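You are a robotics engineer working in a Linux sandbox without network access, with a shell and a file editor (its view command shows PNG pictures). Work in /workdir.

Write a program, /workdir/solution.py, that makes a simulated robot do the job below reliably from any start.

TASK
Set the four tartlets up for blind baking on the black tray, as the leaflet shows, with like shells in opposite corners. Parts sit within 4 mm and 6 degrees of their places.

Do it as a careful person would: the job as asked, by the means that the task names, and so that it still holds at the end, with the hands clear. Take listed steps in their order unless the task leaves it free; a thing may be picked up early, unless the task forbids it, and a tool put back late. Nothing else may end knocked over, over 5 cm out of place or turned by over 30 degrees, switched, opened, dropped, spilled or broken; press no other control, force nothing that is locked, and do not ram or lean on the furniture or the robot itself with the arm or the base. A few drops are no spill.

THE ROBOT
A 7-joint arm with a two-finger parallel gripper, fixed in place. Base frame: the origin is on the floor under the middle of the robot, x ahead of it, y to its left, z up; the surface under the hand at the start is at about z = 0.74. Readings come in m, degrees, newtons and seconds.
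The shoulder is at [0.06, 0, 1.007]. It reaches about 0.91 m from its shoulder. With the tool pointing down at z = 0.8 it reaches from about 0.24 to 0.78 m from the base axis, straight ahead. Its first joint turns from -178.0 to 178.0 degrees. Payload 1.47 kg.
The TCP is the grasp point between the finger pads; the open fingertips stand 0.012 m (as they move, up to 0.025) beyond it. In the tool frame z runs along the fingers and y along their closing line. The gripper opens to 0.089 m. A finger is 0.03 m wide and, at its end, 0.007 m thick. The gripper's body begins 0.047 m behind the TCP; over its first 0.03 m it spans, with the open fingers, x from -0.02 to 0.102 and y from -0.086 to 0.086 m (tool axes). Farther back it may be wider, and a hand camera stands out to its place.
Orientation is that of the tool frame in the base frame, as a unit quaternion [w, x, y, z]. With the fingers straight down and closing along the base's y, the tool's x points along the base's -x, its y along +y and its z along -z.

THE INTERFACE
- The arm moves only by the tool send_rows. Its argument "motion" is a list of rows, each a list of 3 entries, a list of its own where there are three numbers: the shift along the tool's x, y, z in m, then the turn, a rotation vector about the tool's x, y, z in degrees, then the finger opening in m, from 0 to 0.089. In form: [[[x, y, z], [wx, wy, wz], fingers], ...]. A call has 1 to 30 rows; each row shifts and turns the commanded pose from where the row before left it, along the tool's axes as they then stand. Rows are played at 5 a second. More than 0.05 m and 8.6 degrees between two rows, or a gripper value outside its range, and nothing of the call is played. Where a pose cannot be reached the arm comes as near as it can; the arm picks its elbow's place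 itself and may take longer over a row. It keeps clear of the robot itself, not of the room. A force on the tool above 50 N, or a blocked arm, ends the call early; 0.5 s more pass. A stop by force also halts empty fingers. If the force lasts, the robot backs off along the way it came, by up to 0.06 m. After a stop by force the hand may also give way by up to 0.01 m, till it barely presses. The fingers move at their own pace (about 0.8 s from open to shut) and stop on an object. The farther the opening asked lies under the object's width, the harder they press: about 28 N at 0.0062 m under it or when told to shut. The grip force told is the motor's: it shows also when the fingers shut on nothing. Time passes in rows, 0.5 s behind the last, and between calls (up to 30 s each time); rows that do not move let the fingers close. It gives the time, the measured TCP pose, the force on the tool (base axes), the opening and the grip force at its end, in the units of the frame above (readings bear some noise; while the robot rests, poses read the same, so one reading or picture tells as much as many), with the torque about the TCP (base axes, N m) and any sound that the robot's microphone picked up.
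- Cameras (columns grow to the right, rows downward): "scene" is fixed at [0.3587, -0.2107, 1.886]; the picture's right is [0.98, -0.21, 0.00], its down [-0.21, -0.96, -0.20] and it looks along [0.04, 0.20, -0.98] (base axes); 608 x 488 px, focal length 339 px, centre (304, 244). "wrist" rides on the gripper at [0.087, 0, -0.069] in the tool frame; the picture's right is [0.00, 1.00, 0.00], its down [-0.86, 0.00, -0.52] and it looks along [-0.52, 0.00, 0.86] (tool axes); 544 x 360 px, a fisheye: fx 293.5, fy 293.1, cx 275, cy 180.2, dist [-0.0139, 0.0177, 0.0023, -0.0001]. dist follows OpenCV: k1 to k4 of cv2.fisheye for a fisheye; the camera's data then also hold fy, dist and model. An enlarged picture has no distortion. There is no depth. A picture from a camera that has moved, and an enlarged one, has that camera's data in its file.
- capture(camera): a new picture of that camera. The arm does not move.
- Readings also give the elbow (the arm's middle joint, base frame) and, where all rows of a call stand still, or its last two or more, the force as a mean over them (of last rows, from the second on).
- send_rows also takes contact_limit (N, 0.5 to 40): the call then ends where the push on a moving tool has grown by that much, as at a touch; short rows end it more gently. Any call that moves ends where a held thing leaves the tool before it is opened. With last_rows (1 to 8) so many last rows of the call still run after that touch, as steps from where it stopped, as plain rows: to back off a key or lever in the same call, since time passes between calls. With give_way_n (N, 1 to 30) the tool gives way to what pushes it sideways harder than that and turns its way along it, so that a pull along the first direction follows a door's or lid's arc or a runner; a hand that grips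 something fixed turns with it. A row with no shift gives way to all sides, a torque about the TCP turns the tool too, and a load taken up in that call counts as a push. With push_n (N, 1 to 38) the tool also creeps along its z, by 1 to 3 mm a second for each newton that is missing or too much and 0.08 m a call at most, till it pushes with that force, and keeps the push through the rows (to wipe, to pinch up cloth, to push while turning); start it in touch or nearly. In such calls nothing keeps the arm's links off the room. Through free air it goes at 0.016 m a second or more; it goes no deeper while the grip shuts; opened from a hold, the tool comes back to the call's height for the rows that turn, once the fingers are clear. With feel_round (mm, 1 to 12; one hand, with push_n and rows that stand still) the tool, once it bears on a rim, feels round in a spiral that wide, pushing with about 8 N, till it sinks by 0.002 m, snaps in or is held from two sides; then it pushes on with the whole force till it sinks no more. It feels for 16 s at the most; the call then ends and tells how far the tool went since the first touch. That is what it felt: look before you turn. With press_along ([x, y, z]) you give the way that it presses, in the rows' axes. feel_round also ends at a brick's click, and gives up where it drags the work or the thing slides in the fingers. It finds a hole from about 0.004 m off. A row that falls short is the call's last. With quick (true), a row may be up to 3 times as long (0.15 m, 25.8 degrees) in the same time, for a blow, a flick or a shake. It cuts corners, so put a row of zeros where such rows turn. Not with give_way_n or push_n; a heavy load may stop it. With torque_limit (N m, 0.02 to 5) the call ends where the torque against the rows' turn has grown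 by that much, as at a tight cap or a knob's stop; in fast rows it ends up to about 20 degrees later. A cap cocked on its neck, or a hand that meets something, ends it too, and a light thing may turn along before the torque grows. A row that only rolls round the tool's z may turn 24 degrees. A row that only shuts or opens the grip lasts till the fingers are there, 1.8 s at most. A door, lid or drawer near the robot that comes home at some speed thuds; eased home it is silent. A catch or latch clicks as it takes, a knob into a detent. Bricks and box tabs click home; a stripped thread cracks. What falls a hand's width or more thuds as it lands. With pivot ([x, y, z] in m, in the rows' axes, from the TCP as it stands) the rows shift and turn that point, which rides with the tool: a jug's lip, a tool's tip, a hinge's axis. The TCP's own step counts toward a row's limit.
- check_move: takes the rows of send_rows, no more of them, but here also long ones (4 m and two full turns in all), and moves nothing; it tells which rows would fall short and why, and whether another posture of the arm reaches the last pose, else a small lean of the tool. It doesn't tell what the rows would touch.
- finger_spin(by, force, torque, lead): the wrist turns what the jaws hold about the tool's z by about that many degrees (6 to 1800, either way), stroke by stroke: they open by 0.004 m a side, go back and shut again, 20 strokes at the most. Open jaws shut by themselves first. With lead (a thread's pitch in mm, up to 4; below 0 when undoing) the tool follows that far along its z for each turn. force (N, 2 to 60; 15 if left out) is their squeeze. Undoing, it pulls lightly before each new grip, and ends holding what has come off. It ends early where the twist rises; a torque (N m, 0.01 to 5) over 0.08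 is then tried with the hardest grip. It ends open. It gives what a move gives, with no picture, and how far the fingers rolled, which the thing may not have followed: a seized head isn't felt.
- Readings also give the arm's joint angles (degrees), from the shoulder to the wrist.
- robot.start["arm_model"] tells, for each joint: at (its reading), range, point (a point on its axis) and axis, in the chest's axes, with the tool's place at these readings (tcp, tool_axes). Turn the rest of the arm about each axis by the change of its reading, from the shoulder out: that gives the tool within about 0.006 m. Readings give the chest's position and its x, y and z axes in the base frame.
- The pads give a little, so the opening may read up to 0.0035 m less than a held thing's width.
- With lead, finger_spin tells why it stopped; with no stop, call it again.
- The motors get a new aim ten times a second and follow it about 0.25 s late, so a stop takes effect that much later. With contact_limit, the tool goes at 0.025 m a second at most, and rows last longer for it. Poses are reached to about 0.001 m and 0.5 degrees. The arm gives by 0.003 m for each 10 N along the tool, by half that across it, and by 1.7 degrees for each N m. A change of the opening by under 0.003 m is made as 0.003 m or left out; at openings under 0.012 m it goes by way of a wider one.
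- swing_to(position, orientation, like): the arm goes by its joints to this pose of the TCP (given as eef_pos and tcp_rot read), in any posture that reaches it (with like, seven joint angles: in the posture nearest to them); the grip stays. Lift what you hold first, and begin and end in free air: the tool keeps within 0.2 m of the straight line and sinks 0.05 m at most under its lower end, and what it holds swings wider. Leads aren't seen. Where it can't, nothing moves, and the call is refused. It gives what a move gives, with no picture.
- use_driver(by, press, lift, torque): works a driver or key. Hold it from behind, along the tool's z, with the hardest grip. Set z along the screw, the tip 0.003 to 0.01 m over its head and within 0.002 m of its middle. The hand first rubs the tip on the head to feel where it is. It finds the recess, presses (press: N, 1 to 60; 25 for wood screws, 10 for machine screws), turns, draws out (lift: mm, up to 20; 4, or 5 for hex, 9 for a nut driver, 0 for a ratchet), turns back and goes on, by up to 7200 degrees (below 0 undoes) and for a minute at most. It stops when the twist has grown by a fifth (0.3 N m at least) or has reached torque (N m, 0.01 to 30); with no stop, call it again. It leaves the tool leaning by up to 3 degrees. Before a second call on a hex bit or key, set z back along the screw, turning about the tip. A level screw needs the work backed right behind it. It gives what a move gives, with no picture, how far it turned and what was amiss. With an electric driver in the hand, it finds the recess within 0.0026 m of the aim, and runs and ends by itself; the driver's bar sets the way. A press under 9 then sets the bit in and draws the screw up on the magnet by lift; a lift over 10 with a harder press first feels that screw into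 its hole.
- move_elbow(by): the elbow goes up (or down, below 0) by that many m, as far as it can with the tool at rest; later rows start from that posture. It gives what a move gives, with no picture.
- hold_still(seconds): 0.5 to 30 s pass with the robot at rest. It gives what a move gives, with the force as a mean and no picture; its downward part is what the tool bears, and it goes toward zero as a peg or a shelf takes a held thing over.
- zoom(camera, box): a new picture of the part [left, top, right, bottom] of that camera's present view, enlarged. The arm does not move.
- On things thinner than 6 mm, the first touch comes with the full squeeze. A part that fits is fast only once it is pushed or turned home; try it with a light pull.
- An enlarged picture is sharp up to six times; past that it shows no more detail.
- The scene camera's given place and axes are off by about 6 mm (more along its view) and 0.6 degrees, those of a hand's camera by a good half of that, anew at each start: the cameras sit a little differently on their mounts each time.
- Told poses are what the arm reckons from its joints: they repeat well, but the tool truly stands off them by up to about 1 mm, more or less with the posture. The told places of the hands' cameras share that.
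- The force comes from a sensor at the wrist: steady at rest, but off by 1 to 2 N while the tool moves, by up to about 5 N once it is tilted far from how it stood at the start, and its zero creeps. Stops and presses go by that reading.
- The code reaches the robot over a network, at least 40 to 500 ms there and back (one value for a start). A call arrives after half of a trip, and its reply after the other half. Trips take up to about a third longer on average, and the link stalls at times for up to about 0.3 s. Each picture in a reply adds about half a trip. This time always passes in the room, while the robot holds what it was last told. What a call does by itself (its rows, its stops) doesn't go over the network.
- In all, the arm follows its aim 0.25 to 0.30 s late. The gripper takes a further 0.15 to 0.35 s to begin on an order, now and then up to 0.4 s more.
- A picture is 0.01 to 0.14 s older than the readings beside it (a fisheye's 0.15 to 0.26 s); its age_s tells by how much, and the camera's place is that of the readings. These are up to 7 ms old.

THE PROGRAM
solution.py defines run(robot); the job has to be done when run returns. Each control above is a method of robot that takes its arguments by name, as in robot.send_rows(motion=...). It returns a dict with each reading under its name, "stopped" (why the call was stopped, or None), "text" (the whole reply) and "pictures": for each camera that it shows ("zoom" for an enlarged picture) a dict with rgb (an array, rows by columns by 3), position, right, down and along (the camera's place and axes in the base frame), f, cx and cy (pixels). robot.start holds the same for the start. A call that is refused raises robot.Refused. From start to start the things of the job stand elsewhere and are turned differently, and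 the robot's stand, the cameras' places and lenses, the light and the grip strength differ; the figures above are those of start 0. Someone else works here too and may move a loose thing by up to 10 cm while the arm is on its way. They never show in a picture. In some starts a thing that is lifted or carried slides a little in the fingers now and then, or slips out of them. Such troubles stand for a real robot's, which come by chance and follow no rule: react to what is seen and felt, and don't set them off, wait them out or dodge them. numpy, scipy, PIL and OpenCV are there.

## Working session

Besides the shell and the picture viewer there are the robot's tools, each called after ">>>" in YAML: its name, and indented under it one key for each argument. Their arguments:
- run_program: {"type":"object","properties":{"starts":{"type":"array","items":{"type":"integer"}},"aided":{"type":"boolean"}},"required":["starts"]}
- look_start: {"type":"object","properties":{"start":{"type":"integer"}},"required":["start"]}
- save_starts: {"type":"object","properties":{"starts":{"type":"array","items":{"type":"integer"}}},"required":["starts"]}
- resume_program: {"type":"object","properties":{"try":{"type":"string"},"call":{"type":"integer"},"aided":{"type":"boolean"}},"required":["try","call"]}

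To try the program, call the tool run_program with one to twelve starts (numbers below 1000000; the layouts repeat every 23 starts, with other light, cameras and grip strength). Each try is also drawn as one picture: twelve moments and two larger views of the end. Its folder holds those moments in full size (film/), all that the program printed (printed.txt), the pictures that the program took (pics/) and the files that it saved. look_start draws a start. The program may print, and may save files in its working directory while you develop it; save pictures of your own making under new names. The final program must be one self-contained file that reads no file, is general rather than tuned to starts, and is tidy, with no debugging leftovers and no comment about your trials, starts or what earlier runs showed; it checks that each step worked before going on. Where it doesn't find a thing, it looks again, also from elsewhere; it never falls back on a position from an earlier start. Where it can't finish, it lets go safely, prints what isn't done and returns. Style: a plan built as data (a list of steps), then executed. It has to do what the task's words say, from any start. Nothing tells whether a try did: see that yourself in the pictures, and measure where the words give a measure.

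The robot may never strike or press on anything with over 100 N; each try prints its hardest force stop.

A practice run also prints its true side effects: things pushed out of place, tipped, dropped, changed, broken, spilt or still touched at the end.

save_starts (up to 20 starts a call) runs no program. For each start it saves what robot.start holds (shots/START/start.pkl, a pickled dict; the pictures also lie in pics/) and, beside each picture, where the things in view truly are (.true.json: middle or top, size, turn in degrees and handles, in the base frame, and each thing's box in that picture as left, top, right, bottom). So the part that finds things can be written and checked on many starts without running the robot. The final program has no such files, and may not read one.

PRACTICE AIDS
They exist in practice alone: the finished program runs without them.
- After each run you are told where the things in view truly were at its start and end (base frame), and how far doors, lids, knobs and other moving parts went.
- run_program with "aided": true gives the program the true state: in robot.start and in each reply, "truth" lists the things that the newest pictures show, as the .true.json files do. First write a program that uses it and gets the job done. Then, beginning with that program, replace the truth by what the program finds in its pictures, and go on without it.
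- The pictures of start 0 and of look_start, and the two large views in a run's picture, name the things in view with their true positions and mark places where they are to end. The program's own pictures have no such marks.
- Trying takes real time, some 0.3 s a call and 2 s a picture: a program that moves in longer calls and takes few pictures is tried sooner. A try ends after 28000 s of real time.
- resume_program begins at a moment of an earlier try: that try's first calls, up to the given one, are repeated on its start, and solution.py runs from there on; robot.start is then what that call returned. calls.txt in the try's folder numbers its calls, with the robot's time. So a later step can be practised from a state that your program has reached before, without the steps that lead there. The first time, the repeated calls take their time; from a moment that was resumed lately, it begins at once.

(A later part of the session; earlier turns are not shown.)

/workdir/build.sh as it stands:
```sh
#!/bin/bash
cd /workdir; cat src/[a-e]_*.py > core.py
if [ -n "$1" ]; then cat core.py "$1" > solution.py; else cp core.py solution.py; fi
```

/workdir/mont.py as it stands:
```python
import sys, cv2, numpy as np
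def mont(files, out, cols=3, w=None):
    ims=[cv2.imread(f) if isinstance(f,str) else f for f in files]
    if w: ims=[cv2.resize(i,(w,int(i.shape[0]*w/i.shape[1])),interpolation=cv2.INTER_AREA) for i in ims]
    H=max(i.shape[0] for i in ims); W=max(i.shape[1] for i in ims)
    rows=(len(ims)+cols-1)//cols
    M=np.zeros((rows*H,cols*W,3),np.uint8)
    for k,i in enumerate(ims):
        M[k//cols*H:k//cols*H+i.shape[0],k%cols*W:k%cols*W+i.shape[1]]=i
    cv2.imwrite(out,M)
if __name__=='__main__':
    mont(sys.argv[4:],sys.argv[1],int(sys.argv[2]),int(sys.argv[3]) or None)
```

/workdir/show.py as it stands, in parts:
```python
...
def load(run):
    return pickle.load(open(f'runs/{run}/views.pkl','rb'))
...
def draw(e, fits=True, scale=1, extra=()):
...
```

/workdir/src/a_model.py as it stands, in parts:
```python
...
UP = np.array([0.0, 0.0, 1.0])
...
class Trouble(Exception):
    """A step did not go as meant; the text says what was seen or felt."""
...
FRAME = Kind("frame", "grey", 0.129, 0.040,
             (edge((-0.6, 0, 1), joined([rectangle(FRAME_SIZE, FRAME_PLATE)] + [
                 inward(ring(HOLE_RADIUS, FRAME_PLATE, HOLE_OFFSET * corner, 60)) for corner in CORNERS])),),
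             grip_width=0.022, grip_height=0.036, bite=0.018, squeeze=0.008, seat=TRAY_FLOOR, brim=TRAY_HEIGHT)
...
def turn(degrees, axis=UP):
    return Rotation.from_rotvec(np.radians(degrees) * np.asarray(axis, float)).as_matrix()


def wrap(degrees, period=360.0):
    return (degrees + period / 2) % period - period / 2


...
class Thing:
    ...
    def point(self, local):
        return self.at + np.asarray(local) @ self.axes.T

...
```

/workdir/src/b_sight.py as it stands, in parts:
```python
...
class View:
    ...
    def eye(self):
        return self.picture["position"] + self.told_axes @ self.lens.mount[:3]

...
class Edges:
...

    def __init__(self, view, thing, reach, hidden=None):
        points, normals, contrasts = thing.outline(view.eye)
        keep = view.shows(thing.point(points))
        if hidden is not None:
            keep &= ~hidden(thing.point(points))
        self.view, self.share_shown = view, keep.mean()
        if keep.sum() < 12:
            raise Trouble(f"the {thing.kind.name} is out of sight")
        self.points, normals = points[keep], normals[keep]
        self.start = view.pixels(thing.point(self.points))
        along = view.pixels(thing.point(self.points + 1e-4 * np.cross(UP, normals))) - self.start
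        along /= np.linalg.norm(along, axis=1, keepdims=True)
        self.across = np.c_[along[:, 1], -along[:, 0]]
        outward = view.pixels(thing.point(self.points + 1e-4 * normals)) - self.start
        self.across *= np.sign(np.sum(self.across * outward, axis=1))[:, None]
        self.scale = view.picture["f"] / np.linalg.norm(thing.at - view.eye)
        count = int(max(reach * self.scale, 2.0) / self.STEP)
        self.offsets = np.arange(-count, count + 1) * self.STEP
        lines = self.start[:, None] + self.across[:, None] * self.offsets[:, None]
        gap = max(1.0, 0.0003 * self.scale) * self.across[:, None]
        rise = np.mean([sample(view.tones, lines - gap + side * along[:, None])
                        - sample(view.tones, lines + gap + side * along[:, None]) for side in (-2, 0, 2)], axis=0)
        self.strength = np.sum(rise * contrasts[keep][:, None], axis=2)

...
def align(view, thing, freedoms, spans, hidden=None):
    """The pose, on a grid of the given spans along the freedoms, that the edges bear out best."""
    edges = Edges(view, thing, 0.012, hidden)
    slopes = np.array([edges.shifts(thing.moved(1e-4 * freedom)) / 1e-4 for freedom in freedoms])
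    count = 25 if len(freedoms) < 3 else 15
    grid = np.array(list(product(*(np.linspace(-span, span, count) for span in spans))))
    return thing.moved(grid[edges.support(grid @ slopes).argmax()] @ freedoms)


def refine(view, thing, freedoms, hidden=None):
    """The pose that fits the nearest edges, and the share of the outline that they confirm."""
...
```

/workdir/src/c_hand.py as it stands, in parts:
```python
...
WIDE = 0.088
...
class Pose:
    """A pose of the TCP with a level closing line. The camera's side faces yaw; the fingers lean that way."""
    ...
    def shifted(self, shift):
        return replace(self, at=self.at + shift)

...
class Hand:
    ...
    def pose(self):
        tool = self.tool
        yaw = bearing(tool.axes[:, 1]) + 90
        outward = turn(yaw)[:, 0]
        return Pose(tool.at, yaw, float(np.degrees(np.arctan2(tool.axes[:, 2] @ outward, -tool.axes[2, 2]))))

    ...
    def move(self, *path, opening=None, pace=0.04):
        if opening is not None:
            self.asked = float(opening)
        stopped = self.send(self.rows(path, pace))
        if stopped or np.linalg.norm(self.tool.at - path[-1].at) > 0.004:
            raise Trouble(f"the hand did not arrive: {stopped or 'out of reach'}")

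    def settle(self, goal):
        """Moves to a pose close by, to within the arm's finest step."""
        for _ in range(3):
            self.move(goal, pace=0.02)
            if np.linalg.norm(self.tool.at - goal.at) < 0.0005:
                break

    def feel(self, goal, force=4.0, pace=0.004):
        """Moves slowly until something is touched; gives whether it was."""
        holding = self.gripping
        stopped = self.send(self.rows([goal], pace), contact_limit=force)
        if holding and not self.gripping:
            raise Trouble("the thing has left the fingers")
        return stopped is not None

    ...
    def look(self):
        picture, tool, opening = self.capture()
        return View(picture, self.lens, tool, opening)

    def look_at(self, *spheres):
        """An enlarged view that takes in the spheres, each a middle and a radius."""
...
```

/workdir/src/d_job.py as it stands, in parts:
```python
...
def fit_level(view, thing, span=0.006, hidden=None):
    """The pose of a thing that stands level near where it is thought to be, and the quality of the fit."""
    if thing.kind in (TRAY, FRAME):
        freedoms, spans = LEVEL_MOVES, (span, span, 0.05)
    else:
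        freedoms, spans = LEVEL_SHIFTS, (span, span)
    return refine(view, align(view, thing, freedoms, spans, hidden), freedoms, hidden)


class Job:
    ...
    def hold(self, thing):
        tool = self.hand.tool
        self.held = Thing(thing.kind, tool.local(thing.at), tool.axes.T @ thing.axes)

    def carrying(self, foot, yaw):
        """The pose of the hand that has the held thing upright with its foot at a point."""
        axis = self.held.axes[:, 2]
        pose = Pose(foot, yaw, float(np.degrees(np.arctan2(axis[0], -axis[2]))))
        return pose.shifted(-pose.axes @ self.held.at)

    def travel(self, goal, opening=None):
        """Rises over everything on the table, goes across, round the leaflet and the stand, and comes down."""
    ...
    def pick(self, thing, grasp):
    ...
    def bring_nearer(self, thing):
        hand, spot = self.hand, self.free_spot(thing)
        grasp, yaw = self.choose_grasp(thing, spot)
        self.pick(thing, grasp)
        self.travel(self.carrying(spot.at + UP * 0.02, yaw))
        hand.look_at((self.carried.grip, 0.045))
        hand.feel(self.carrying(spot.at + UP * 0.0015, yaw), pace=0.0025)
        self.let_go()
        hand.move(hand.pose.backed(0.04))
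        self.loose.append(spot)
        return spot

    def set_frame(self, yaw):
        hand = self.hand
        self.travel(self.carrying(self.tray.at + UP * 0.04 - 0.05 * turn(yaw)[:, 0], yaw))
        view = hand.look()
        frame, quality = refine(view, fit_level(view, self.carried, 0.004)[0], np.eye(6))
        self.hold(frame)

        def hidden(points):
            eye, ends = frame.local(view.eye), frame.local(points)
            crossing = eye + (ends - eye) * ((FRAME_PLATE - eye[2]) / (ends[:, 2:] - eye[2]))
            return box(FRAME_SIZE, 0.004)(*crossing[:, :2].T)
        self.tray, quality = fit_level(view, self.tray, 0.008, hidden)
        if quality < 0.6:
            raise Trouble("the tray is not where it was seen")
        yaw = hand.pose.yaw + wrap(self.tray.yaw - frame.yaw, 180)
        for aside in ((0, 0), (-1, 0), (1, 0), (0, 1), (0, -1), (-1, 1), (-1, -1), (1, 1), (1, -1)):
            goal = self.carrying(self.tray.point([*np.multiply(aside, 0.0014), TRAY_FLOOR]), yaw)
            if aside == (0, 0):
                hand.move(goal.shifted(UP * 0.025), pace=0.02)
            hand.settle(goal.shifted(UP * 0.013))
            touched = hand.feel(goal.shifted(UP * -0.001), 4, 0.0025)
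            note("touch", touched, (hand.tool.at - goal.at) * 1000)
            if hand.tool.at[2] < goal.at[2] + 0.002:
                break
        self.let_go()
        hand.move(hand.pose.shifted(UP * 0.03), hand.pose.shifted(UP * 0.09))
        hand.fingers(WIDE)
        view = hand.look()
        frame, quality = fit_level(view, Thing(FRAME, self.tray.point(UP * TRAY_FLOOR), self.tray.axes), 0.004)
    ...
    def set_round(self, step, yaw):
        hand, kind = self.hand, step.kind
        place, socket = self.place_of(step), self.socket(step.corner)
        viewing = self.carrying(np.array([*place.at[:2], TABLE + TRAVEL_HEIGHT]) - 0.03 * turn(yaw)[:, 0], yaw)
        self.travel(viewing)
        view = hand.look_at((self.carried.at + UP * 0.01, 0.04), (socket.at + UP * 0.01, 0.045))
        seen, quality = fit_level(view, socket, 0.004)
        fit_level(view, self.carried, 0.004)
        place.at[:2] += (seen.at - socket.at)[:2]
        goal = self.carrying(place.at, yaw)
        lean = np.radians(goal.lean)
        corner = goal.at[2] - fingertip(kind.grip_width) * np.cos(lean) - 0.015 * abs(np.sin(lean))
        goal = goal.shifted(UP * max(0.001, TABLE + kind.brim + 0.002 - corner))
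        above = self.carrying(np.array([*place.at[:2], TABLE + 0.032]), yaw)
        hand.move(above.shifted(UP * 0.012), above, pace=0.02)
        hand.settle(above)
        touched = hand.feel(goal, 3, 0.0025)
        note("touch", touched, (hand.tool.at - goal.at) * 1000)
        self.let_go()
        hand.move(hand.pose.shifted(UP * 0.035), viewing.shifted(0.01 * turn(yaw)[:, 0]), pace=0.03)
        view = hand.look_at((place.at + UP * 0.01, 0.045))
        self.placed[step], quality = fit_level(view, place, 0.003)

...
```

```bash
cd /workdir; for s in 0 26; do grep -A22 "STEP frame" runs/009_start$s/trace.txt | cut -c1-175 | sed 's/ q\[.*//' | tail -17; grep touch runs/009_start$s/trace.txt | awk '{printf "%s ", $3}'; echo; done; python - <<'EOF'
import sys; sys.path.insert(0,'/workdir')
import show, cv2
from mont import mont
a=show.load('009_start52'); b=show.load('009_start0'); c=show.load('009_start26')
mont([show.draw(a[12]),show.draw(b[12]),show.draw(c[12])],'/tmp/m.png',3,520)
EOF
```

```text
32 move send_rows 4  t63.3 p[0.6645, 0.3891, 0.8101] F[0.0, 0.0, -0.3] T[0.02, -0.01, 0.01] o0.042 g0.1
33 feel send_rows 10  t66.0 p[0.6647, 0.3906, 0.7834] F[-0.2, -0.3, 0.0] T[0.05, -0.03, 0.0] o0.042 g0.1
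34 fingers send_rows 1 IN tin frame [ 0 -1 24] tilt0 t68.3 p[0.6646, 0.3906, 0.7836] F[-0.8, -0.5, 0.0] T[0.02, -0.14, -0.01] o0.0216 g27.4
35 move send_rows 24 IN tin frame [-1 -1 24] tilt0 t73.8 p[0.5522, 0.0663, 0.8241] F[0.0, -0.3, -2.3] T[0.04, 0.0, 0.0] o0.0216 g27.5
36 capture
   # view 12
   # fit 12 frame 3 [0.5524 0.0658 0.7805] yaw -85.8 tilt 0.2 q 0.94
   # fit 12 frame 6 [0.5523 0.0659 0.78  ] yaw -85.8 tilt 0.2 q 0.96
   # fit 12 tray 3 [0.5997 0.0552 0.74  ] yaw 94.4 tilt 0.0 q 1.00
37 move send_rows 5 IN tin frame [-1 -1 24] tilt0 t75.8 p[0.5994, 0.0558, 0.8121] F[-0.1, 0.0, -2.2] T[0.01, -0.01, 0.0] o0.0216 g27.4
38 move send_rows 2 IN tin frame [-1 -1 24] tilt0 t76.9 p[0.5992, 0.0549, 0.8018] F[-0.3, -0.1, -2.1] T[0.01, -0.06, 0.0] o0.0216 g27.6
39 move send_rows 2 IN tin frame [-1 -1 24] tilt0 t78.0 p[0.5994, 0.0562, 0.801] F[-0.1, 0.0, -2.2] T[0.0, -0.01, 0.0] o0.0216 g27.8
40 move send_rows 2 IN tin frame [-1 -1 23] tilt0 t79.1 p[0.6002, 0.0561, 0.8015] F[-0.2, 0.1, -2.2] T[-0.01, -0.04, 0.01] o0.0216 g27.1
41 feel send_rows 9 IN tin frame [-1 -1 24] tilt0 t81.6 p[0.5995, 0.0555, 0.7878] F[-0.2, 0.4, 0.5] T[-0.16, 0.02, -0.1] o0.0216 g26.9
   # touch False [-0.0797 -0.1395 -0.2927]
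42 fingers send_rows 1  t82.9 p[0.5994, 0.0555, 0.7865] F[-0.1, 0.0, 0.0] T[0.0, -0.02, 0.0] o0.0284 g0.0
43 move send_rows 4  t84.5 p[0.5992, 0.0553, 0.8771] F[0.0, 0.1, -0.1] T[-0.01, 0.0, 0.0] o0.0284 g0.1
False False False False False False False False False False False False False False False False False 
32 move send_rows 4  t68.2 p[0.5959, 0.4884, 0.8098] F[0.3, 0.3, 0.0] T[-0.04, 0.03, 0.0] o0.0418 g0.1
33 feel send_rows 10  t71.1 p[0.5979, 0.4892, 0.7834] F[0.2, 0.1, -0.1] T[-0.01, 0.03, 0.01] o0.0418 g0.0
34 fingers send_rows 1 IN tin frame [-1 -1 24] tilt0 t73.5 p[0.5986, 0.49, 0.7836] F[0.2, 0.2, -0.1] T[0.05, 0.09, -0.01] o0.0217 g21.9
35 move send_rows 18 IN tin frame [-1 -2 24] tilt0 t78.0 p[0.5635, 0.2125, 0.8242] F[0.3, 0.1, -2.1] T[-0.02, 0.03, 0.01] o0.0217 g21.8
36 capture
   # view 12
   # fit 12 frame 3 [0.563  0.2118 0.7806] yaw 90.3 tilt 0.2 q 0.96
   # fit 12 frame 6 [0.5629 0.2118 0.7798] yaw 90.3 tilt 0.1 q 0.99
   # fit 12 tray 3 [0.6024 0.2406 0.74  ] yaw 89.5 tilt 0.0 q 0.96
37 move send_rows 5 IN tin frame [-1 -1 24] tilt0 t80.5 p[0.6026, 0.2422, 0.813] F[0.3, -0.1, -2.2] T[0.02, 0.04, 0.01] o0.0217 g22.4
38 move send_rows 2 IN tin frame [-1 -1 24] tilt0 t81.8 p[0.6034, 0.2417, 0.802] F[0.0, 0.2, -2.2] T[-0.03, -0.01, 0.02] o0.0217 g21.5
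39 move send_rows 2 IN tin frame [-1 -2 24] tilt0 t83.1 p[0.6029, 0.2406, 0.8011] F[0.1, 0.2, -2.2] T[-0.03, 0.01, 0.01] o0.0217 g21.8
40 move send_rows 2 IN tin frame [-1 -1 23] tilt0 t84.4 p[0.6038, 0.2412, 0.8014] F[0.1, 0.2, -2.1] T[-0.04, 0.01, 0.02] o0.0217 g22.1
41 feel send_rows 9 IN tin frame [-1 -2 24] tilt0 t87.1 p[0.6028, 0.2412, 0.7878] F[0.4, 0.3, -1.2] T[-0.09, -0.05, 0.05] o0.0217 g22.1
   # touch False [-0.1967 -0.0258 -0.5675]
42 fingers send_rows 1  t88.6 p[0.6029, 0.2412, 0.7867] F[0.3, 0.3, 0.0] T[-0.04, 0.04, 0.01] o0.0288 g0.0
43 move send_rows 4  t90.3 p[0.6022, 0.2415, 0.8775] F[0.2, 0.3, -0.1] T[-0.03, 0.01, 0.01] o0.0288 g0.0
False False False False False False False False False False False False False False False False False 
```

View /tmp/m.png

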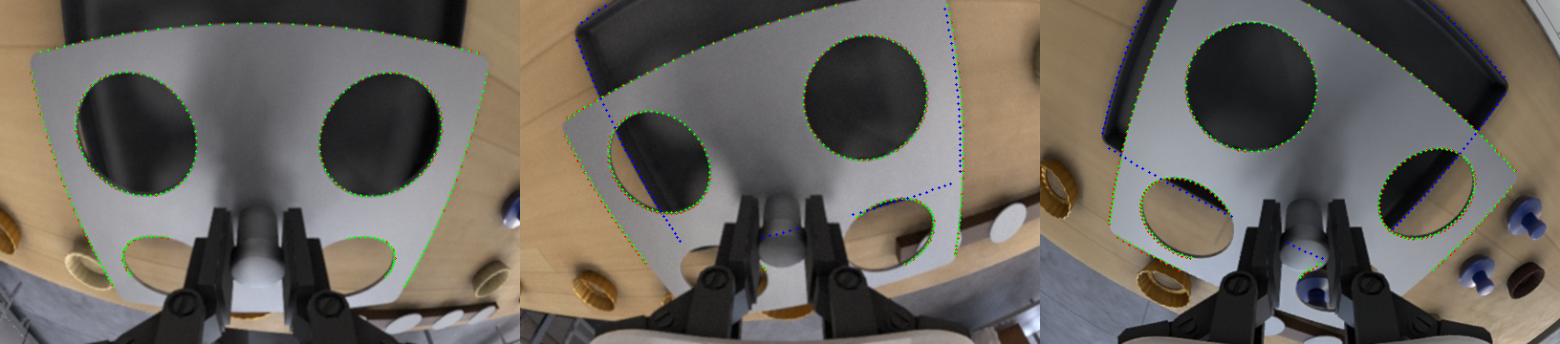

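```bash
cd /workdir && python - <<'EOF'
b=open('src/b_sight.py').read()
b=b.replace(", hidden=None","").replace(", hidden)",")").replace('''        if hidden is not None:
            keep &= ~hidden(thing.point(points))
''','')
open('src/b_sight.py','w').write(b)
d=open('src/d_job.py').read()
d=d.replace(", hidden=None","").replace(", hidden), freedoms, hidden)","), freedoms)")
i=d.index("    def set_frame(self"); j=d.index("        for aside in ((0, 0)")
d=d[:i]+'''    def measure_tray(self, yaw):
        """Looks at the tray with the hand turned as it will be for the frame, so that the same errors apply."""
        self.travel(Pose(self.tray.at + UP * 0.13 + 0.035 * turn(yaw)[:, 0], yaw), WIDE)
        tray, quality = fit_level(self.hand.look_at((self.tray.at, 0.15)), self.tray, 0.008)
        if quality < 0.6:
            raise Trouble("the tray is not where it was seen")
        self.tray = tray

    def set_frame(self, yaw):
        hand = self.hand
        self.travel(self.carrying(self.tray.at + UP * 0.04, yaw))
        view = hand.look()
        frame, quality = refine(view, fit_level(view, self.carried, 0.004)[0], np.eye(6))
        self.hold(frame)
        yaw = hand.pose.yaw + wrap(self.tray.yaw - frame.yaw, 180)
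'''+d[j:]
d=d.replace('''            if aside == (0, 0):
                hand.move(goal.shifted(UP * 0.025), pace=0.02)
            hand.settle(goal.shifted(UP * 0.013))
''','''            hand.move(goal.shifted(UP * (0.022 if aside == (0, 0) else 0.014)), pace=0.02)
''')
d=d.replace("        hand.settle(above)\n","")
d=d.replace('''                self.pick(thing, grasp)
                self.set_frame''','''                if step.kind is FRAME:
                    self.measure_tray(yaw)
                self.pick(thing, grasp)
                self.set_frame''')
open('src/d_job.py','w').write(d)
c=open('src/c_hand.py').read()
i=c.index("    def settle("); j=c.index("    def feel(")
open('src/c_hand.py','w').write(c[:i]+c[j:])
e=open('dev.py').read().replace(", hidden=None","").replace(", hidden)",")")
open('dev.py','w').write(e)
EOF
./build.sh dev.py; python -c "import solution"
```

```text
(no output)
```

>>> run_program:
  starts: [47,48,50,51,52,53,54,55,56,57]
  aided: true

```text
start 47: the program ran to its end; ended at 480 s after 251 calls; force stops 0; side effects: none; picture: runs/010_start47/film.png
truly, at the start (base frame, m): baking tray middle [0.571, 0.082, 0.749], turned -90.0 degrees; tin frame middle [0.62, 0.368, 0.76], turned 146.0 degrees; fluted tin middle [0.394, 0.364, 0.749], turned 133.0 degrees; fluted tin middle [0.409, 0.237, 0.749], turned -50.0 degrees; fluted tin middle [0.405, 0.525, 0.749], turned 142.0 degrees; fluted tin middle [0.419, 0.111, 0.749], turned 150.0 degrees; loose bottom middle [0.373, -0.115, 0.755], turned -79.0 degrees; loose bottom middle [0.388, -0.19, 0.755], turned -79.0 degrees; loose bottom middle [0.402, -0.265, 0.755], turned -79.0 degrees; loose bottom middle [0.416, -0.339, 0.755], turned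 -79.0 degrees; plain tartlet shell middle [0.397, 0.008, 0.749], turned 143.0 degrees; cocoa tartlet shell middle [0.521, -0.188, 0.749], turned 171.0 degrees; cocoa tartlet shell middle [0.496, -0.314, 0.749], turned -99.0 degrees; plain tartlet shell middle [0.633, -0.251, 0.749], turned 85.0 degrees; pie weight middle [0.477, -0.098, 0.757], turned 78.0 degrees; pie weight middle [0.621, -0.135, 0.757], turned 35.0 degrees
truly, at the end (base frame, m): baking tray middle [0.571, 0.082, 0.749], turned -90.0 degrees; tin frame middle [0.572, 0.083, 0.764], turned 90.0 degrees; fluted tin middle [0.612, 0.031, 0.753], turned 88.0 degrees; fluted tin middle [0.53, 0.033, 0.753], turned -81.0 degrees; fluted tin middle [0.613, 0.136, 0.753], turned 99.0 degrees; fluted tin middle [0.531, 0.135, 0.753], turned 133.0 degrees; loose bottom middle [0.613, 0.136, 0.747], turned -2.0 degrees; plain tartlet shell middle [0.531, 0.032, 0.756], turned 146.0 degrees; cocoa tartlet shell middle [0.532, 0.136, 0.756], turned -167.0 degrees; cocoa tartlet shell middle [0.613, 0.032, 0.756], turned -60.0 degrees; plain tartlet shell middle [0.614, 0.136, 0.756], turned 122.0 degrees; pie weight middle [0.531, 0.136, 0.768], turned 107.0 degrees; pie weight middle [0.53, 0.033, 0.768], turned 52.0 degrees; pie weight middle [0.614, 0.032, 0.768], turned 160.0 degrees; pie weight middle [0.614, 0.136, 0.768], turned 39.0 degrees; leaflet middle [0.843, -0.018, 0.873], turned -81.0 degrees

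start 48: the program ran to its end; ended at 473 s after 264 calls; force stops 0; side effects: none; picture: runs/010_start48/film.png
truly, at the start (base frame, m): baking tray middle [0.426, 0.327, 0.749], turned 133.0 degrees; tin frame middle [0.246, 0.549, 0.76], turned -23.0 degrees; fluted tin middle [0.08, 0.464, 0.749], turned -43.0 degrees; fluted tin middle [0.142, 0.388, 0.749], turned 40.0 degrees; fluted tin middle [0.019, 0.613, 0.749], turned -95.0 degrees; fluted tin middle [0.247, 0.295, 0.749], turned -58.0 degrees; loose bottom middle [0.453, 0.117, 0.755], turned -52.0 degrees; loose bottom middle [0.499, 0.057, 0.755], turned -52.0 degrees; loose bottom middle [0.546, -0.003, 0.755], turned -52.0 degrees; loose bottom middle [0.592, -0.063, 0.755], turned -52.0 degrees; plain tartlet shell middle [0.352, 0.192, 0.749], turned -24.0 degrees; cocoa tartlet shell middle [0.815, 0.062, 0.749], turned 82.0 degrees; cocoa tartlet shell middle [0.611, 0.066, 0.749], turned -145.0 degrees; plain tartlet shell middle [0.57, 0.195, 0.749], turned 167.0 degrees; pie weight middle [0.647, 0.282, 0.757], turned -5.0 degrees; pie weight middle [0.704, 0.222, 0.757], turned 122.0 degrees
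truly, at the end (base frame, m): baking tray middle [0.426, 0.327, 0.749], turned 133.0 degrees; tin frame middle [0.426, 0.327, 0.764], turned -47.0 degrees; fluted tin middle [0.492, 0.316, 0.753], turned -94.0 degrees; fluted tin middle [0.431, 0.262, 0.753], turned 13.0 degrees; fluted tin middle [0.421, 0.394, 0.753], turned -142.0 degrees; fluted tin middle [0.361, 0.337, 0.753], turned -68.0 degrees; loose bottom middle [0.421, 0.394, 0.747], turned 34.0 degrees; plain tartlet shell middle [0.432, 0.262, 0.756], turned -6.0 degrees; cocoa tartlet shell middle [0.493, 0.316, 0.756], turned 115.0 degrees; cocoa tartlet shell middle [0.362, 0.338, 0.756], turned -117.0 degrees; plain tartlet shell middle [0.421, 0.395, 0.756], turned -166.0 degrees; pie weight middle [0.493, 0.316, 0.768], turned 5.0 degrees; pie weight middle [0.42, 0.396, 0.768], turned 158.0 degrees; pie weight middle [0.433, 0.263, 0.768], turned 153.0 degrees; pie weight middle [0.362, 0.337, 0.768], turned 92.0 degrees; leaflet middle [0.57, 0.614, 0.873], turned -35.0 degrees
cocoa shell into corner (1, 1): the cocoa shell is not where it was seen
pie weight into corner (1, -1): the hand did not arrive: stopped in row 5: the held thing left the tool; the commanded pose is now the measured one

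start 50: the program ran to its end; ended at 165 s after 87 calls; force stops 0; side effects: none; picture: runs/010_start50/film.png
truly, at the start (base frame, m): baking tray middle [0.55, -0.059, 0.749], turned 80.0 degrees; tin frame middle [0.604, 0.282, 0.76], turned 85.0 degrees; fluted tin middle [0.627, 0.107, 0.749], turned 87.0 degrees; fluted tin middle [0.415, 0.247, 0.749], turned -112.0 degrees; fluted tin middle [0.414, 0.481, 0.749], turned -90.0 degrees; fluted tin middle [0.45, 0.134, 0.749], turned -124.0 degrees; loose bottom middle [0.4, -0.169, 0.755], turned -93.0 degrees; loose bottom middle [0.396, -0.245, 0.755], turned -93.0 degrees; loose bottom middle [0.392, -0.321, 0.755], turned -93.0 degrees; loose bottom middle [0.389, -0.397, 0.755], turned -93.0 degrees; plain tartlet shell middle [0.667, -0.44, 0.749], turned 93.0 degrees; cocoa tartlet shell middle [0.55, -0.239, 0.749], turned -84.0 degrees; cocoa tartlet shell middle [0.617, -0.517, 0.749], turned -90.0 degrees; plain tartlet shell middle [0.57, -0.404, 0.749], turned 83.0 degrees; pie weight middle [0.375, -0.07, 0.757], turned -57.0 degrees; pie weight middle [0.69, -0.239, 0.757], turned -8.0 degrees
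truly, at the end (base frame, m): baking tray middle [0.55, -0.059, 0.749], turned 80.0 degrees; tin frame middle [0.551, -0.059, 0.764], turned 80.0 degrees; fluted tin middle [0.582, -0.118, 0.753], turned 64.0 degrees; fluted tin middle [0.501, -0.103, 0.753], turned -160.0 degrees; fluted tin middle [0.414, 0.481, 0.749], turned -90.0 degrees; fluted tin middle [0.52, 0.0, 0.753], turned -159.0 degrees; loose bottom middle [0.396, -0.245, 0.755], turned -93.0 degrees; loose bottom middle [0.392, -0.321, 0.755], turned -93.0 degrees; loose bottom middle [0.389, -0.397, 0.755], turned -93.0 degrees; plain tartlet shell middle [0.667, -0.44, 0.749], turned 93.0 degrees; cocoa tartlet shell middle [0.55, -0.239, 0.749], turned -84.0 degrees; cocoa tartlet shell middle [0.617, -0.517, 0.749], turned -90.0 degrees; plain tartlet shell middle [0.57, -0.404, 0.749], turned 83.0 degrees; pie weight middle [0.375, -0.07, 0.757], turned -57.0 degrees; pie weight middle [0.69, -0.239, 0.757], turned -8.0 degrees; pie weight middle [0.553, -0.333, 0.757], turned -104.0 degrees
    return _wrapreduction(a, np.minimum, 'min', axis, None, out,
                          keepdims=keepdims, initial=initial, where=where)
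    return ufunc.reduce(obj, axis, dtype, out, **passkwargs)
           ~~~~~~~~~~~~^^^^^^^^^^^^^^^^^^^^^^^^^^^^^^^^^^^^^
ValueError: zero-size array to reduction operation minimum which has no identity

start 51: the program ran to its end; ended at 457 s after 261 calls; force stops 0; side effects: none; picture: runs/010_start51/film.png
truly, at the start (base frame, m): baking tray middle [0.622, 0.193, 0.749], turned -74.0 degrees; tin frame middle [0.642, 0.424, 0.76], turned 178.0 degrees; fluted tin middle [0.444, 0.157, 0.749], turned 161.0 degrees; fluted tin middle [0.579, 0.595, 0.749], turned 98.0 degrees; fluted tin middle [0.446, 0.529, 0.749], turned -115.0 degrees; fluted tin middle [0.454, 0.382, 0.749], turned -146.0 degrees; loose bottom middle [0.435, 0.046, 0.755], turned -88.0 degrees; loose bottom middle [0.437, -0.03, 0.755], turned -88.0 degrees; loose bottom middle [0.44, -0.106, 0.755], turned -88.0 degrees; loose bottom middle [0.442, -0.182, 0.755], turned -88.0 degrees; plain tartlet shell middle [0.552, -0.007, 0.749], turned -14.0 degrees; cocoa tartlet shell middle [0.647, -0.031, 0.749], turned 160.0 degrees; cocoa tartlet shell middle [0.641, -0.358, 0.749], turned -130.0 degrees; plain tartlet shell middle [0.783, -0.088, 0.749], turned 94.0 degrees; pie weight middle [0.562, -0.174, 0.757], turned -146.0 degrees; pie weight middle [0.551, -0.095, 0.757], turned -142.0 degrees
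truly, at the end (base frame, m): baking tray middle [0.622, 0.193, 0.749], turned -74.0 degrees; tin frame middle [0.623, 0.194, 0.764], turned 106.0 degrees; fluted tin middle [0.569, 0.232, 0.753], turned 150.0 degrees; fluted tin middle [0.647, 0.256, 0.753], turned 74.0 degrees; fluted tin middle [0.677, 0.155, 0.753], turned -155.0 degrees; fluted tin middle [0.598, 0.133, 0.753], turned -176.0 degrees; loose bottom middle [0.646, 0.255, 0.747], turned 10.0 degrees; plain tartlet shell middle [0.599, 0.133, 0.756], turned 3.0 degrees; cocoa tartlet shell middle [0.57, 0.233, 0.756], turned 174.0 degrees; cocoa tartlet shell middle [0.678, 0.155, 0.756], turned -86.0 degrees; plain tartlet shell middle [0.647, 0.256, 0.756], turned 126.0 degrees; pie weight middle [0.677, 0.155, 0.768], turned -113.0 degrees; pie weight middle [0.599, 0.133, 0.768], turned -117.0 degrees; pie weight middle [0.57, 0.232, 0.768], turned 109.0 degrees; pie weight middle [0.646, 0.256, 0.768], turned -51.0 degrees; leaflet middle [0.903, 0.235, 0.873], turned -96.0 degrees

start 52: the program ran to its end; ended at 470 s after 257 calls; force stops 0; side effects: none; picture: runs/010_start52/film.png
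truly, at the start (base frame, m): baking tray middle [0.466, 0.498, 0.749], turned -34.0 degrees; tin frame middle [0.251, 0.672, 0.76], turned -47.0 degrees; fluted tin middle [-0.031, 0.732, 0.749], turned 59.0 degrees; fluted tin middle [0.176, 0.547, 0.749], turned 153.0 degrees; fluted tin middle [0.152, 0.809, 0.749], turned -46.0 degrees; fluted tin middle [0.361, 0.362, 0.749], turned -27.0 degrees; loose bottom middle [0.414, 0.261, 0.755], turned -46.0 degrees; loose bottom middle [0.467, 0.207, 0.755], turned -46.0 degrees; loose bottom middle [0.52, 0.152, 0.755], turned -46.0 degrees; loose bottom middle [0.573, 0.098, 0.755], turned -46.0 degrees; plain tartlet shell middle [0.258, 0.459, 0.749], turned 42.0 degrees; cocoa tartlet shell middle [0.842, 0.365, 0.749], turned 63.0 degrees; cocoa tartlet shell middle [0.682, 0.016, 0.749], turned 141.0 degrees; plain tartlet shell middle [0.583, 0.197, 0.749], turned 104.0 degrees; pie weight middle [0.69, 0.361, 0.757], turned 165.0 degrees; pie weight middle [0.615, 0.299, 0.757], turned 137.0 degrees
truly, at the end (base frame, m): baking tray middle [0.466, 0.498, 0.749], turned -34.0 degrees; tin frame middle [0.465, 0.497, 0.764], turned -34.0 degrees; fluted tin middle [0.531, 0.502, 0.753], turned 10.0 degrees; fluted tin middle [0.485, 0.434, 0.753], turned 136.0 degrees; fluted tin middle [0.444, 0.56, 0.753], turned -72.0 degrees; fluted tin middle [0.4, 0.492, 0.753], turned -23.0 degrees; loose bottom middle [0.445, 0.56, 0.747], turned 39.0 degrees; plain tartlet shell middle [0.486, 0.435, 0.756], turned 35.0 degrees; cocoa tartlet shell middle [0.531, 0.503, 0.756], turned 83.0 degrees; cocoa tartlet shell middle [0.4, 0.492, 0.756], turned -165.0 degrees; plain tartlet shell middle [0.444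, 0.561, 0.756], turned 139.0 degrees; pie weight middle [0.443, 0.561, 0.768], turned -169.0 degrees; pie weight middle [0.399, 0.493, 0.768], turned 163.0 degrees; pie weight middle [0.486, 0.435, 0.768], turned -180.0 degrees; pie weight middle [0.531, 0.504, 0.768], turned 23.0 degrees; leaflet middle [0.634, 0.704, 0.873], turned -32.0 degrees

start 53: the program ran to its end; ended at 488 s after 256 calls; force stops 0; side effects: none; picture: runs/010_start53/film.png
truly, at the start (base frame, m): baking tray middle [0.419, 0.462, 0.749], turned -36.0 degrees; tin frame middle [0.176, 0.691, 0.76], turned 30.0 degrees; fluted tin middle [0.164, 0.474, 0.749], turned 134.0 degrees; fluted tin middle [0.274, 0.368, 0.749], turned -88.0 degrees; fluted tin middle [0.081, 0.542, 0.749], turned 67.0 degrees; fluted tin middle [0.336, 0.621, 0.749], turned -126.0 degrees; loose bottom middle [0.419, 0.177, 0.755], turned -30.0 degrees; loose bottom middle [0.485, 0.139, 0.755], turned -30.0 degrees; loose bottom middle [0.551, 0.1, 0.755], turned -30.0 degrees; loose bottom middle [0.616, 0.062, 0.755], turned -30.0 degrees; plain tartlet shell middle [0.705, 0.254, 0.749], turned 47.0 degrees; cocoa tartlet shell middle [0.35, 0.258, 0.749], turned -78.0 degrees; cocoa tartlet shell middle [0.568, 0.217, 0.749], turned 164.0 degrees; plain tartlet shell middle [0.493, 0.292, 0.749], turned -170.0 degrees; pie weight middle [0.656, 0.325, 0.757], turned 111.0 degrees; pie weight middle [0.692, 0.132, 0.757], turned 26.0 degrees
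truly, at the end (base frame, m): baking tray middle [0.419, 0.461, 0.749], turned -36.0 degrees; tin frame middle [0.421, 0.465, 0.768], turned -36.0 degrees; fluted tin middle [0.44, 0.402, 0.753], turned 118.0 degrees; fluted tin middle [0.356, 0.463, 0.753], turned -104.0 degrees; fluted tin middle [0.487, 0.468, 0.753], turned 27.0 degrees; fluted tin middle [0.403, 0.529, 0.754], turned -134.0 degrees; loose bottom middle [0.403, 0.53, 0.747], turned 45.0 degrees; plain tartlet shell middle [0.404, 0.528, 0.757], turned 83.0 degrees; cocoa tartlet shell middle [0.356, 0.463, 0.756], turned -64.0 degrees; cocoa tartlet shell middle [0.488, 0.467, 0.757], turned -170.0 degrees; plain tartlet shell middle [0.44, 0.402, 0.756], turned -158.0 degrees; pie weight middle [0.487, 0.466, 0.768], turned 129.0 degrees; pie weight middle [0.357, 0.463, 0.768], turned 73.0 degrees; pie weight middle [0.404, 0.527, 0.768], turned -19.0 degrees; pie weight middle [0.439, 0.402, 0.768], turned 33.0 degrees; leaflet middle [0.582, 0.668, 0.873], turned -44.0 degrees
tin into corner (1, 1): the tin is not where it was seen

start 54: the program ran to its end; ended at 443 s after 246 calls; force stops 0; side effects: none; picture: runs/010_start54/film.png
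truly, at the start (base frame, m): baking tray middle [0.414, 0.355, 0.749], turned -44.0 degrees; tin frame middle [0.332, 0.586, 0.76], turned -42.0 degrees; fluted tin middle [0.169, 0.515, 0.749], turned -61.0 degrees; fluted tin middle [0.134, 0.401, 0.749], turned -54.0 degrees; fluted tin middle [0.04, 0.492, 0.749], turned 73.0 degrees; fluted tin middle [0.081, 0.708, 0.749], turned 125.0 degrees; loose bottom middle [0.452, 0.137, 0.755], turned -46.0 degrees; loose bottom middle [0.504, 0.082, 0.755], turned -46.0 degrees; loose bottom middle [0.556, 0.027, 0.755], turned -46.0 degrees; loose bottom middle [0.609, -0.028, 0.755], turned -46.0 degrees; plain tartlet shell middle [0.594, 0.301, 0.749], turned 41.0 degrees; cocoa tartlet shell middle [0.767, -0.062, 0.749], turned -52.0 degrees; cocoa tartlet shell middle [0.672, 0.25, 0.749], turned 27.0 degrees; plain tartlet shell middle [0.576, 0.142, 0.749], turned -55.0 degrees; pie weight middle [0.521, 0.204, 0.757], turned 80.0 degrees; pie weight middle [0.706, 0.038, 0.757], turned 23.0 degrees
truly, at the end (base frame, m): baking tray middle [0.414, 0.355, 0.749], turned -45.0 degrees; tin frame middle [0.415, 0.356, 0.764], turned -45.0 degrees; fluted tin middle [0.481, 0.348, 0.753], turned -103.0 degrees; fluted tin middle [0.35, 0.363, 0.753], turned -97.0 degrees; fluted tin middle [0.424, 0.291, 0.753], turned 37.0 degrees; fluted tin middle [0.406, 0.421, 0.753], turned 86.0 degrees; plain tartlet shell middle [0.406, 0.422, 0.756], turned 61.0 degrees; cocoa tartlet shell middle [0.482, 0.347, 0.756], turned -8.0 degrees; cocoa tartlet shell middle [0.351, 0.362, 0.756], turned 115.0 degrees; plain tartlet shell middle [0.423, 0.29, 0.756], turned -17.0 degrees; pie weight middle [0.352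, 0.362, 0.768], turned 107.0 degrees; pie weight middle [0.425, 0.29, 0.768], turned 55.0 degrees; pie weight middle [0.482, 0.345, 0.768], turned -72.0 degrees; pie weight middle [0.407, 0.421, 0.768], turned 15.0 degrees; leaflet middle [0.704, 0.462, 0.873], turned -51.0 degrees; wooden rest middle [0.531, 0.053, 0.747], turned -46.0 degrees

start 55: the program ran to its end; ended at 308 s after 153 calls; force stops 0; side effects: tartlet tin2 is still touched; tartlet bottom3 is still touched; picture: runs/010_start55/film.png
truly, at the start (base frame, m): baking tray middle [0.433, 0.412, 0.749], turned -44.0 degrees; tin frame middle [0.257, 0.648, 0.76], turned 118.0 degrees; fluted tin middle [0.129, 0.54, 0.749], turned -145.0 degrees; fluted tin middle [0.18, 0.464, 0.749], turned -150.0 degrees; fluted tin middle [0.03, 0.629, 0.749], turned 129.0 degrees; fluted tin middle [0.306, 0.318, 0.749], turned -30.0 degrees; loose bottom middle [0.447, 0.164, 0.755], turned -44.0 degrees; loose bottom middle [0.502, 0.111, 0.755], turned -44.0 degrees; loose bottom middle [0.556, 0.058, 0.755], turned -44.0 degrees; loose bottom middle [0.611, 0.005, 0.755], turned -44.0 degrees; plain tartlet shell middle [0.65, 0.327, 0.749], turned 96.0 degrees; cocoa tartlet shell middle [0.715, 0.008, 0.749], turned 6.0 degrees; cocoa tartlet shell middle [0.7, 0.202, 0.749], turned -59.0 degrees; plain tartlet shell middle [0.526, 0.278, 0.749], turned -155.0 degrees; pie weight middle [0.849, 0.134, 0.757], turned -56.0 degrees; pie weight middle [0.404, 0.255, 0.757], turned 45.0 degrees
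truly, at the end (base frame, m): baking tray middle [0.434, 0.413, 0.749], turned -44.0 degrees; tin frame middle [0.433, 0.415, 0.771], turned 135.0 degrees; fluted tin middle [0.498, 0.407, 0.753], turned 175.0 degrees; fluted tin middle [0.441, 0.349, 0.753], turned 177.0 degrees; fluted tin middle [0.424, 0.479, 0.762], turned 93.0 degrees; fluted tin middle [0.367, 0.422, 0.758], turned -41.0 degrees; loose bottom middle [0.367, 0.423, 0.752], turned 46.0 degrees; loose bottom middle [0.44, 0.349, 0.747], turned 25.0 degrees; loose bottom middle [0.499, 0.407, 0.747], turned 21.0 degrees; loose bottom middle [0.425, 0.474, 0.779], turned 38.0 degrees; plain tartlet shell middle [0.65, 0.327, 0.749], turned 96.0 degrees; cocoa tartlet shell middle [0.715, 0.008, 0.749], turned 6.0 degrees; cocoa tartlet shell middle [0.7, 0.202, 0.749], turned -59.0 degrees; plain tartlet shell middle [0.526, 0.278, 0.749], turned -155.0 degrees; pie weight middle [0.849, 0.134, 0.757], turned -56.0 degrees; pie weight middle [0.404, 0.255, 0.757], turned 45.0 degrees
loose bottom into corner (1, -1): the hand did not arrive: out of reach
line 965, in run
    job.carry_out(step)
    ~~~~~~~~~~~~~^^^^^^
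  File "solution.py", line 948, in carry_out
    self.set_frame(yaw) if step.kind is FRAME else self.set_round(step, yaw)
                                                   ~~~~~~~~~~~~~~^^^^^^^^^^^
  File "solution.py", line 929, in set_round
    hand.move(above.shifted(UP * 0.012), above, pace=0.02)
    ~~~~~~~~~^^^^^^^^^^^^^^^^^^^^^^^^^^^^^^^^^^^^^^^^^^^^^
  File "solution.py", line 545, in move
    raise Trouble(f"the hand did not arrive: {stopped or 'out of reach'}")
<run_path>.Trouble: the hand did not arrive: out of reach

start 56: the program ran to its end; ended at 432 s after 236 calls; force stops 0; side effects: none; picture: runs/010_start56/film.png
truly, at the start (base frame, m): baking tray middle [0.33, 0.527, 0.749], turned -137.0 degrees; tin frame middle [0.143, 0.65, 0.76], turned -45.0 degrees; fluted tin middle [-0.024, 0.732, 0.749], turned -125.0 degrees; fluted tin middle [0.22, 0.398, 0.749], turned 63.0 degrees; fluted tin middle [0.04, 0.516, 0.749], turned 73.0 degrees; fluted tin middle [0.357, 0.348, 0.749], turned -179.0 degrees; loose bottom middle [0.367, 0.224, 0.755], turned -37.0 degrees; loose bottom middle [0.428, 0.179, 0.755], turned -37.0 degrees; loose bottom middle [0.489, 0.133, 0.755], turned -37.0 degrees; loose bottom middle [0.55, 0.088, 0.755], turned -37.0 degrees; plain tartlet shell middle [0.517, 0.454, 0.749], turned 137.0 degrees; cocoa tartlet shell middle [0.587, 0.337, 0.749], turned 28.0 degrees; cocoa tartlet shell middle [0.593, 0.161, 0.749], turned 107.0 degrees; plain tartlet shell middle [0.489, 0.353, 0.749], turned 132.0 degrees; pie weight middle [0.433, 0.424, 0.757], turned 31.0 degrees; pie weight middle [0.652, 0.381, 0.757], turned -9.0 degrees
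truly, at the end (base frame, m): baking tray middle [0.33, 0.527, 0.749], turned -137.0 degrees; tin frame middle [0.33, 0.528, 0.764], turned -136.0 degrees; fluted tin middle [0.397, 0.534, 0.753], turned -163.0 degrees; fluted tin middle [0.339, 0.594, 0.753], turned 59.0 degrees; fluted tin middle [0.322, 0.462, 0.753], turned 42.0 degrees; fluted tin middle [0.265, 0.522, 0.753], turned -175.0 degrees; plain tartlet shell middle [0.397, 0.535, 0.756], turned 151.0 degrees; cocoa tartlet shell middle [0.323, 0.462, 0.756], turned 55.0 degrees; cocoa tartlet shell middle [0.34, 0.595, 0.756], turned 155.0 degrees; plain tartlet shell middle [0.265, 0.523, 0.756], turned 148.0 degrees; pie weight middle [0.265, 0.523, 0.768], turned 51.0 degrees; pie weight middle [0.397, 0.536, 0.768], turned 25.0 degrees; pie weight middle [0.322, 0.461, 0.768], turned -16.0 degrees; pie weight middle [0.34, 0.594, 0.768], turned -88.0 degrees; leaflet middle [0.552, 0.661, 0.873], turned -37.0 degrees; wooden rest middle [0.459, 0.156, 0.747], turned -37.0 degrees

start 57: the program ran to its end; ended at 464 s after 257 calls; force stops 0; side effects: none; picture: runs/010_start57/film.png
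truly, at the start (base frame, m): baking tray middle [0.388, 0.477, 0.749], turned -53.0 degrees; tin frame middle [0.218, 0.662, 0.76], turned -48.0 degrees; fluted tin middle [0.062, 0.588, 0.749], turned 98.0 degrees; fluted tin middle [0.145, 0.477, 0.749], turned -82.0 degrees; fluted tin middle [-0.007, 0.662, 0.749], turned -135.0 degrees; fluted tin middle [0.231, 0.387, 0.749], turned 168.0 degrees; loose bottom middle [0.397, 0.214, 0.755], turned -47.0 degrees; loose bottom middle [0.449, 0.158, 0.755], turned -47.0 degrees; loose bottom middle [0.501, 0.103, 0.755], turned -47.0 degrees; loose bottom middle [0.552, 0.047, 0.755], turned -47.0 degrees; plain tartlet shell middle [0.617, 0.27, 0.749], turned -127.0 degrees; cocoa tartlet shell middle [0.462, 0.282, 0.749], turned -90.0 degrees; cocoa tartlet shell middle [0.691, 0.098, 0.749], turned 16.0 degrees; plain tartlet shell middle [0.585, 0.166, 0.749], turned -9.0 degrees; pie weight middle [0.628, 0.395, 0.757], turned 68.0 degrees; pie weight middle [0.642, 0.017, 0.757], turned -133.0 degrees
truly, at the end (base frame, m): baking tray middle [0.388, 0.477, 0.749], turned -53.0 degrees; tin frame middle [0.388, 0.477, 0.764], turned -53.0 degrees; fluted tin middle [0.452, 0.46, 0.753], turned 43.0 degrees; fluted tin middle [0.387, 0.411, 0.753], turned -110.0 degrees; fluted tin middle [0.389, 0.545, 0.753], turned -174.0 degrees; fluted tin middle [0.323, 0.494, 0.753], turned 133.0 degrees; plain tartlet shell middle [0.39, 0.545, 0.756], turned -93.0 degrees; cocoa tartlet shell middle [0.324, 0.494, 0.756], turned -92.0 degrees; cocoa tartlet shell middle [0.452, 0.461, 0.756], turned 42.0 degrees; plain tartlet shell middle [0.388, 0.41, 0.756], turned 24.0 degrees; pie weight middle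 [0.389, 0.409, 0.768], turned 84.0 degrees; pie weight middle [0.323, 0.494, 0.768], turned -73.0 degrees; pie weight middle [0.389, 0.545, 0.768], turned 102.0 degrees; pie weight middle [0.453, 0.461, 0.768], turned -51.0 degrees; leaflet middle [0.603, 0.675, 0.873], turned -46.0 degrees; wooden rest middle [0.475, 0.13, 0.747], turned -47.0 degrees
```

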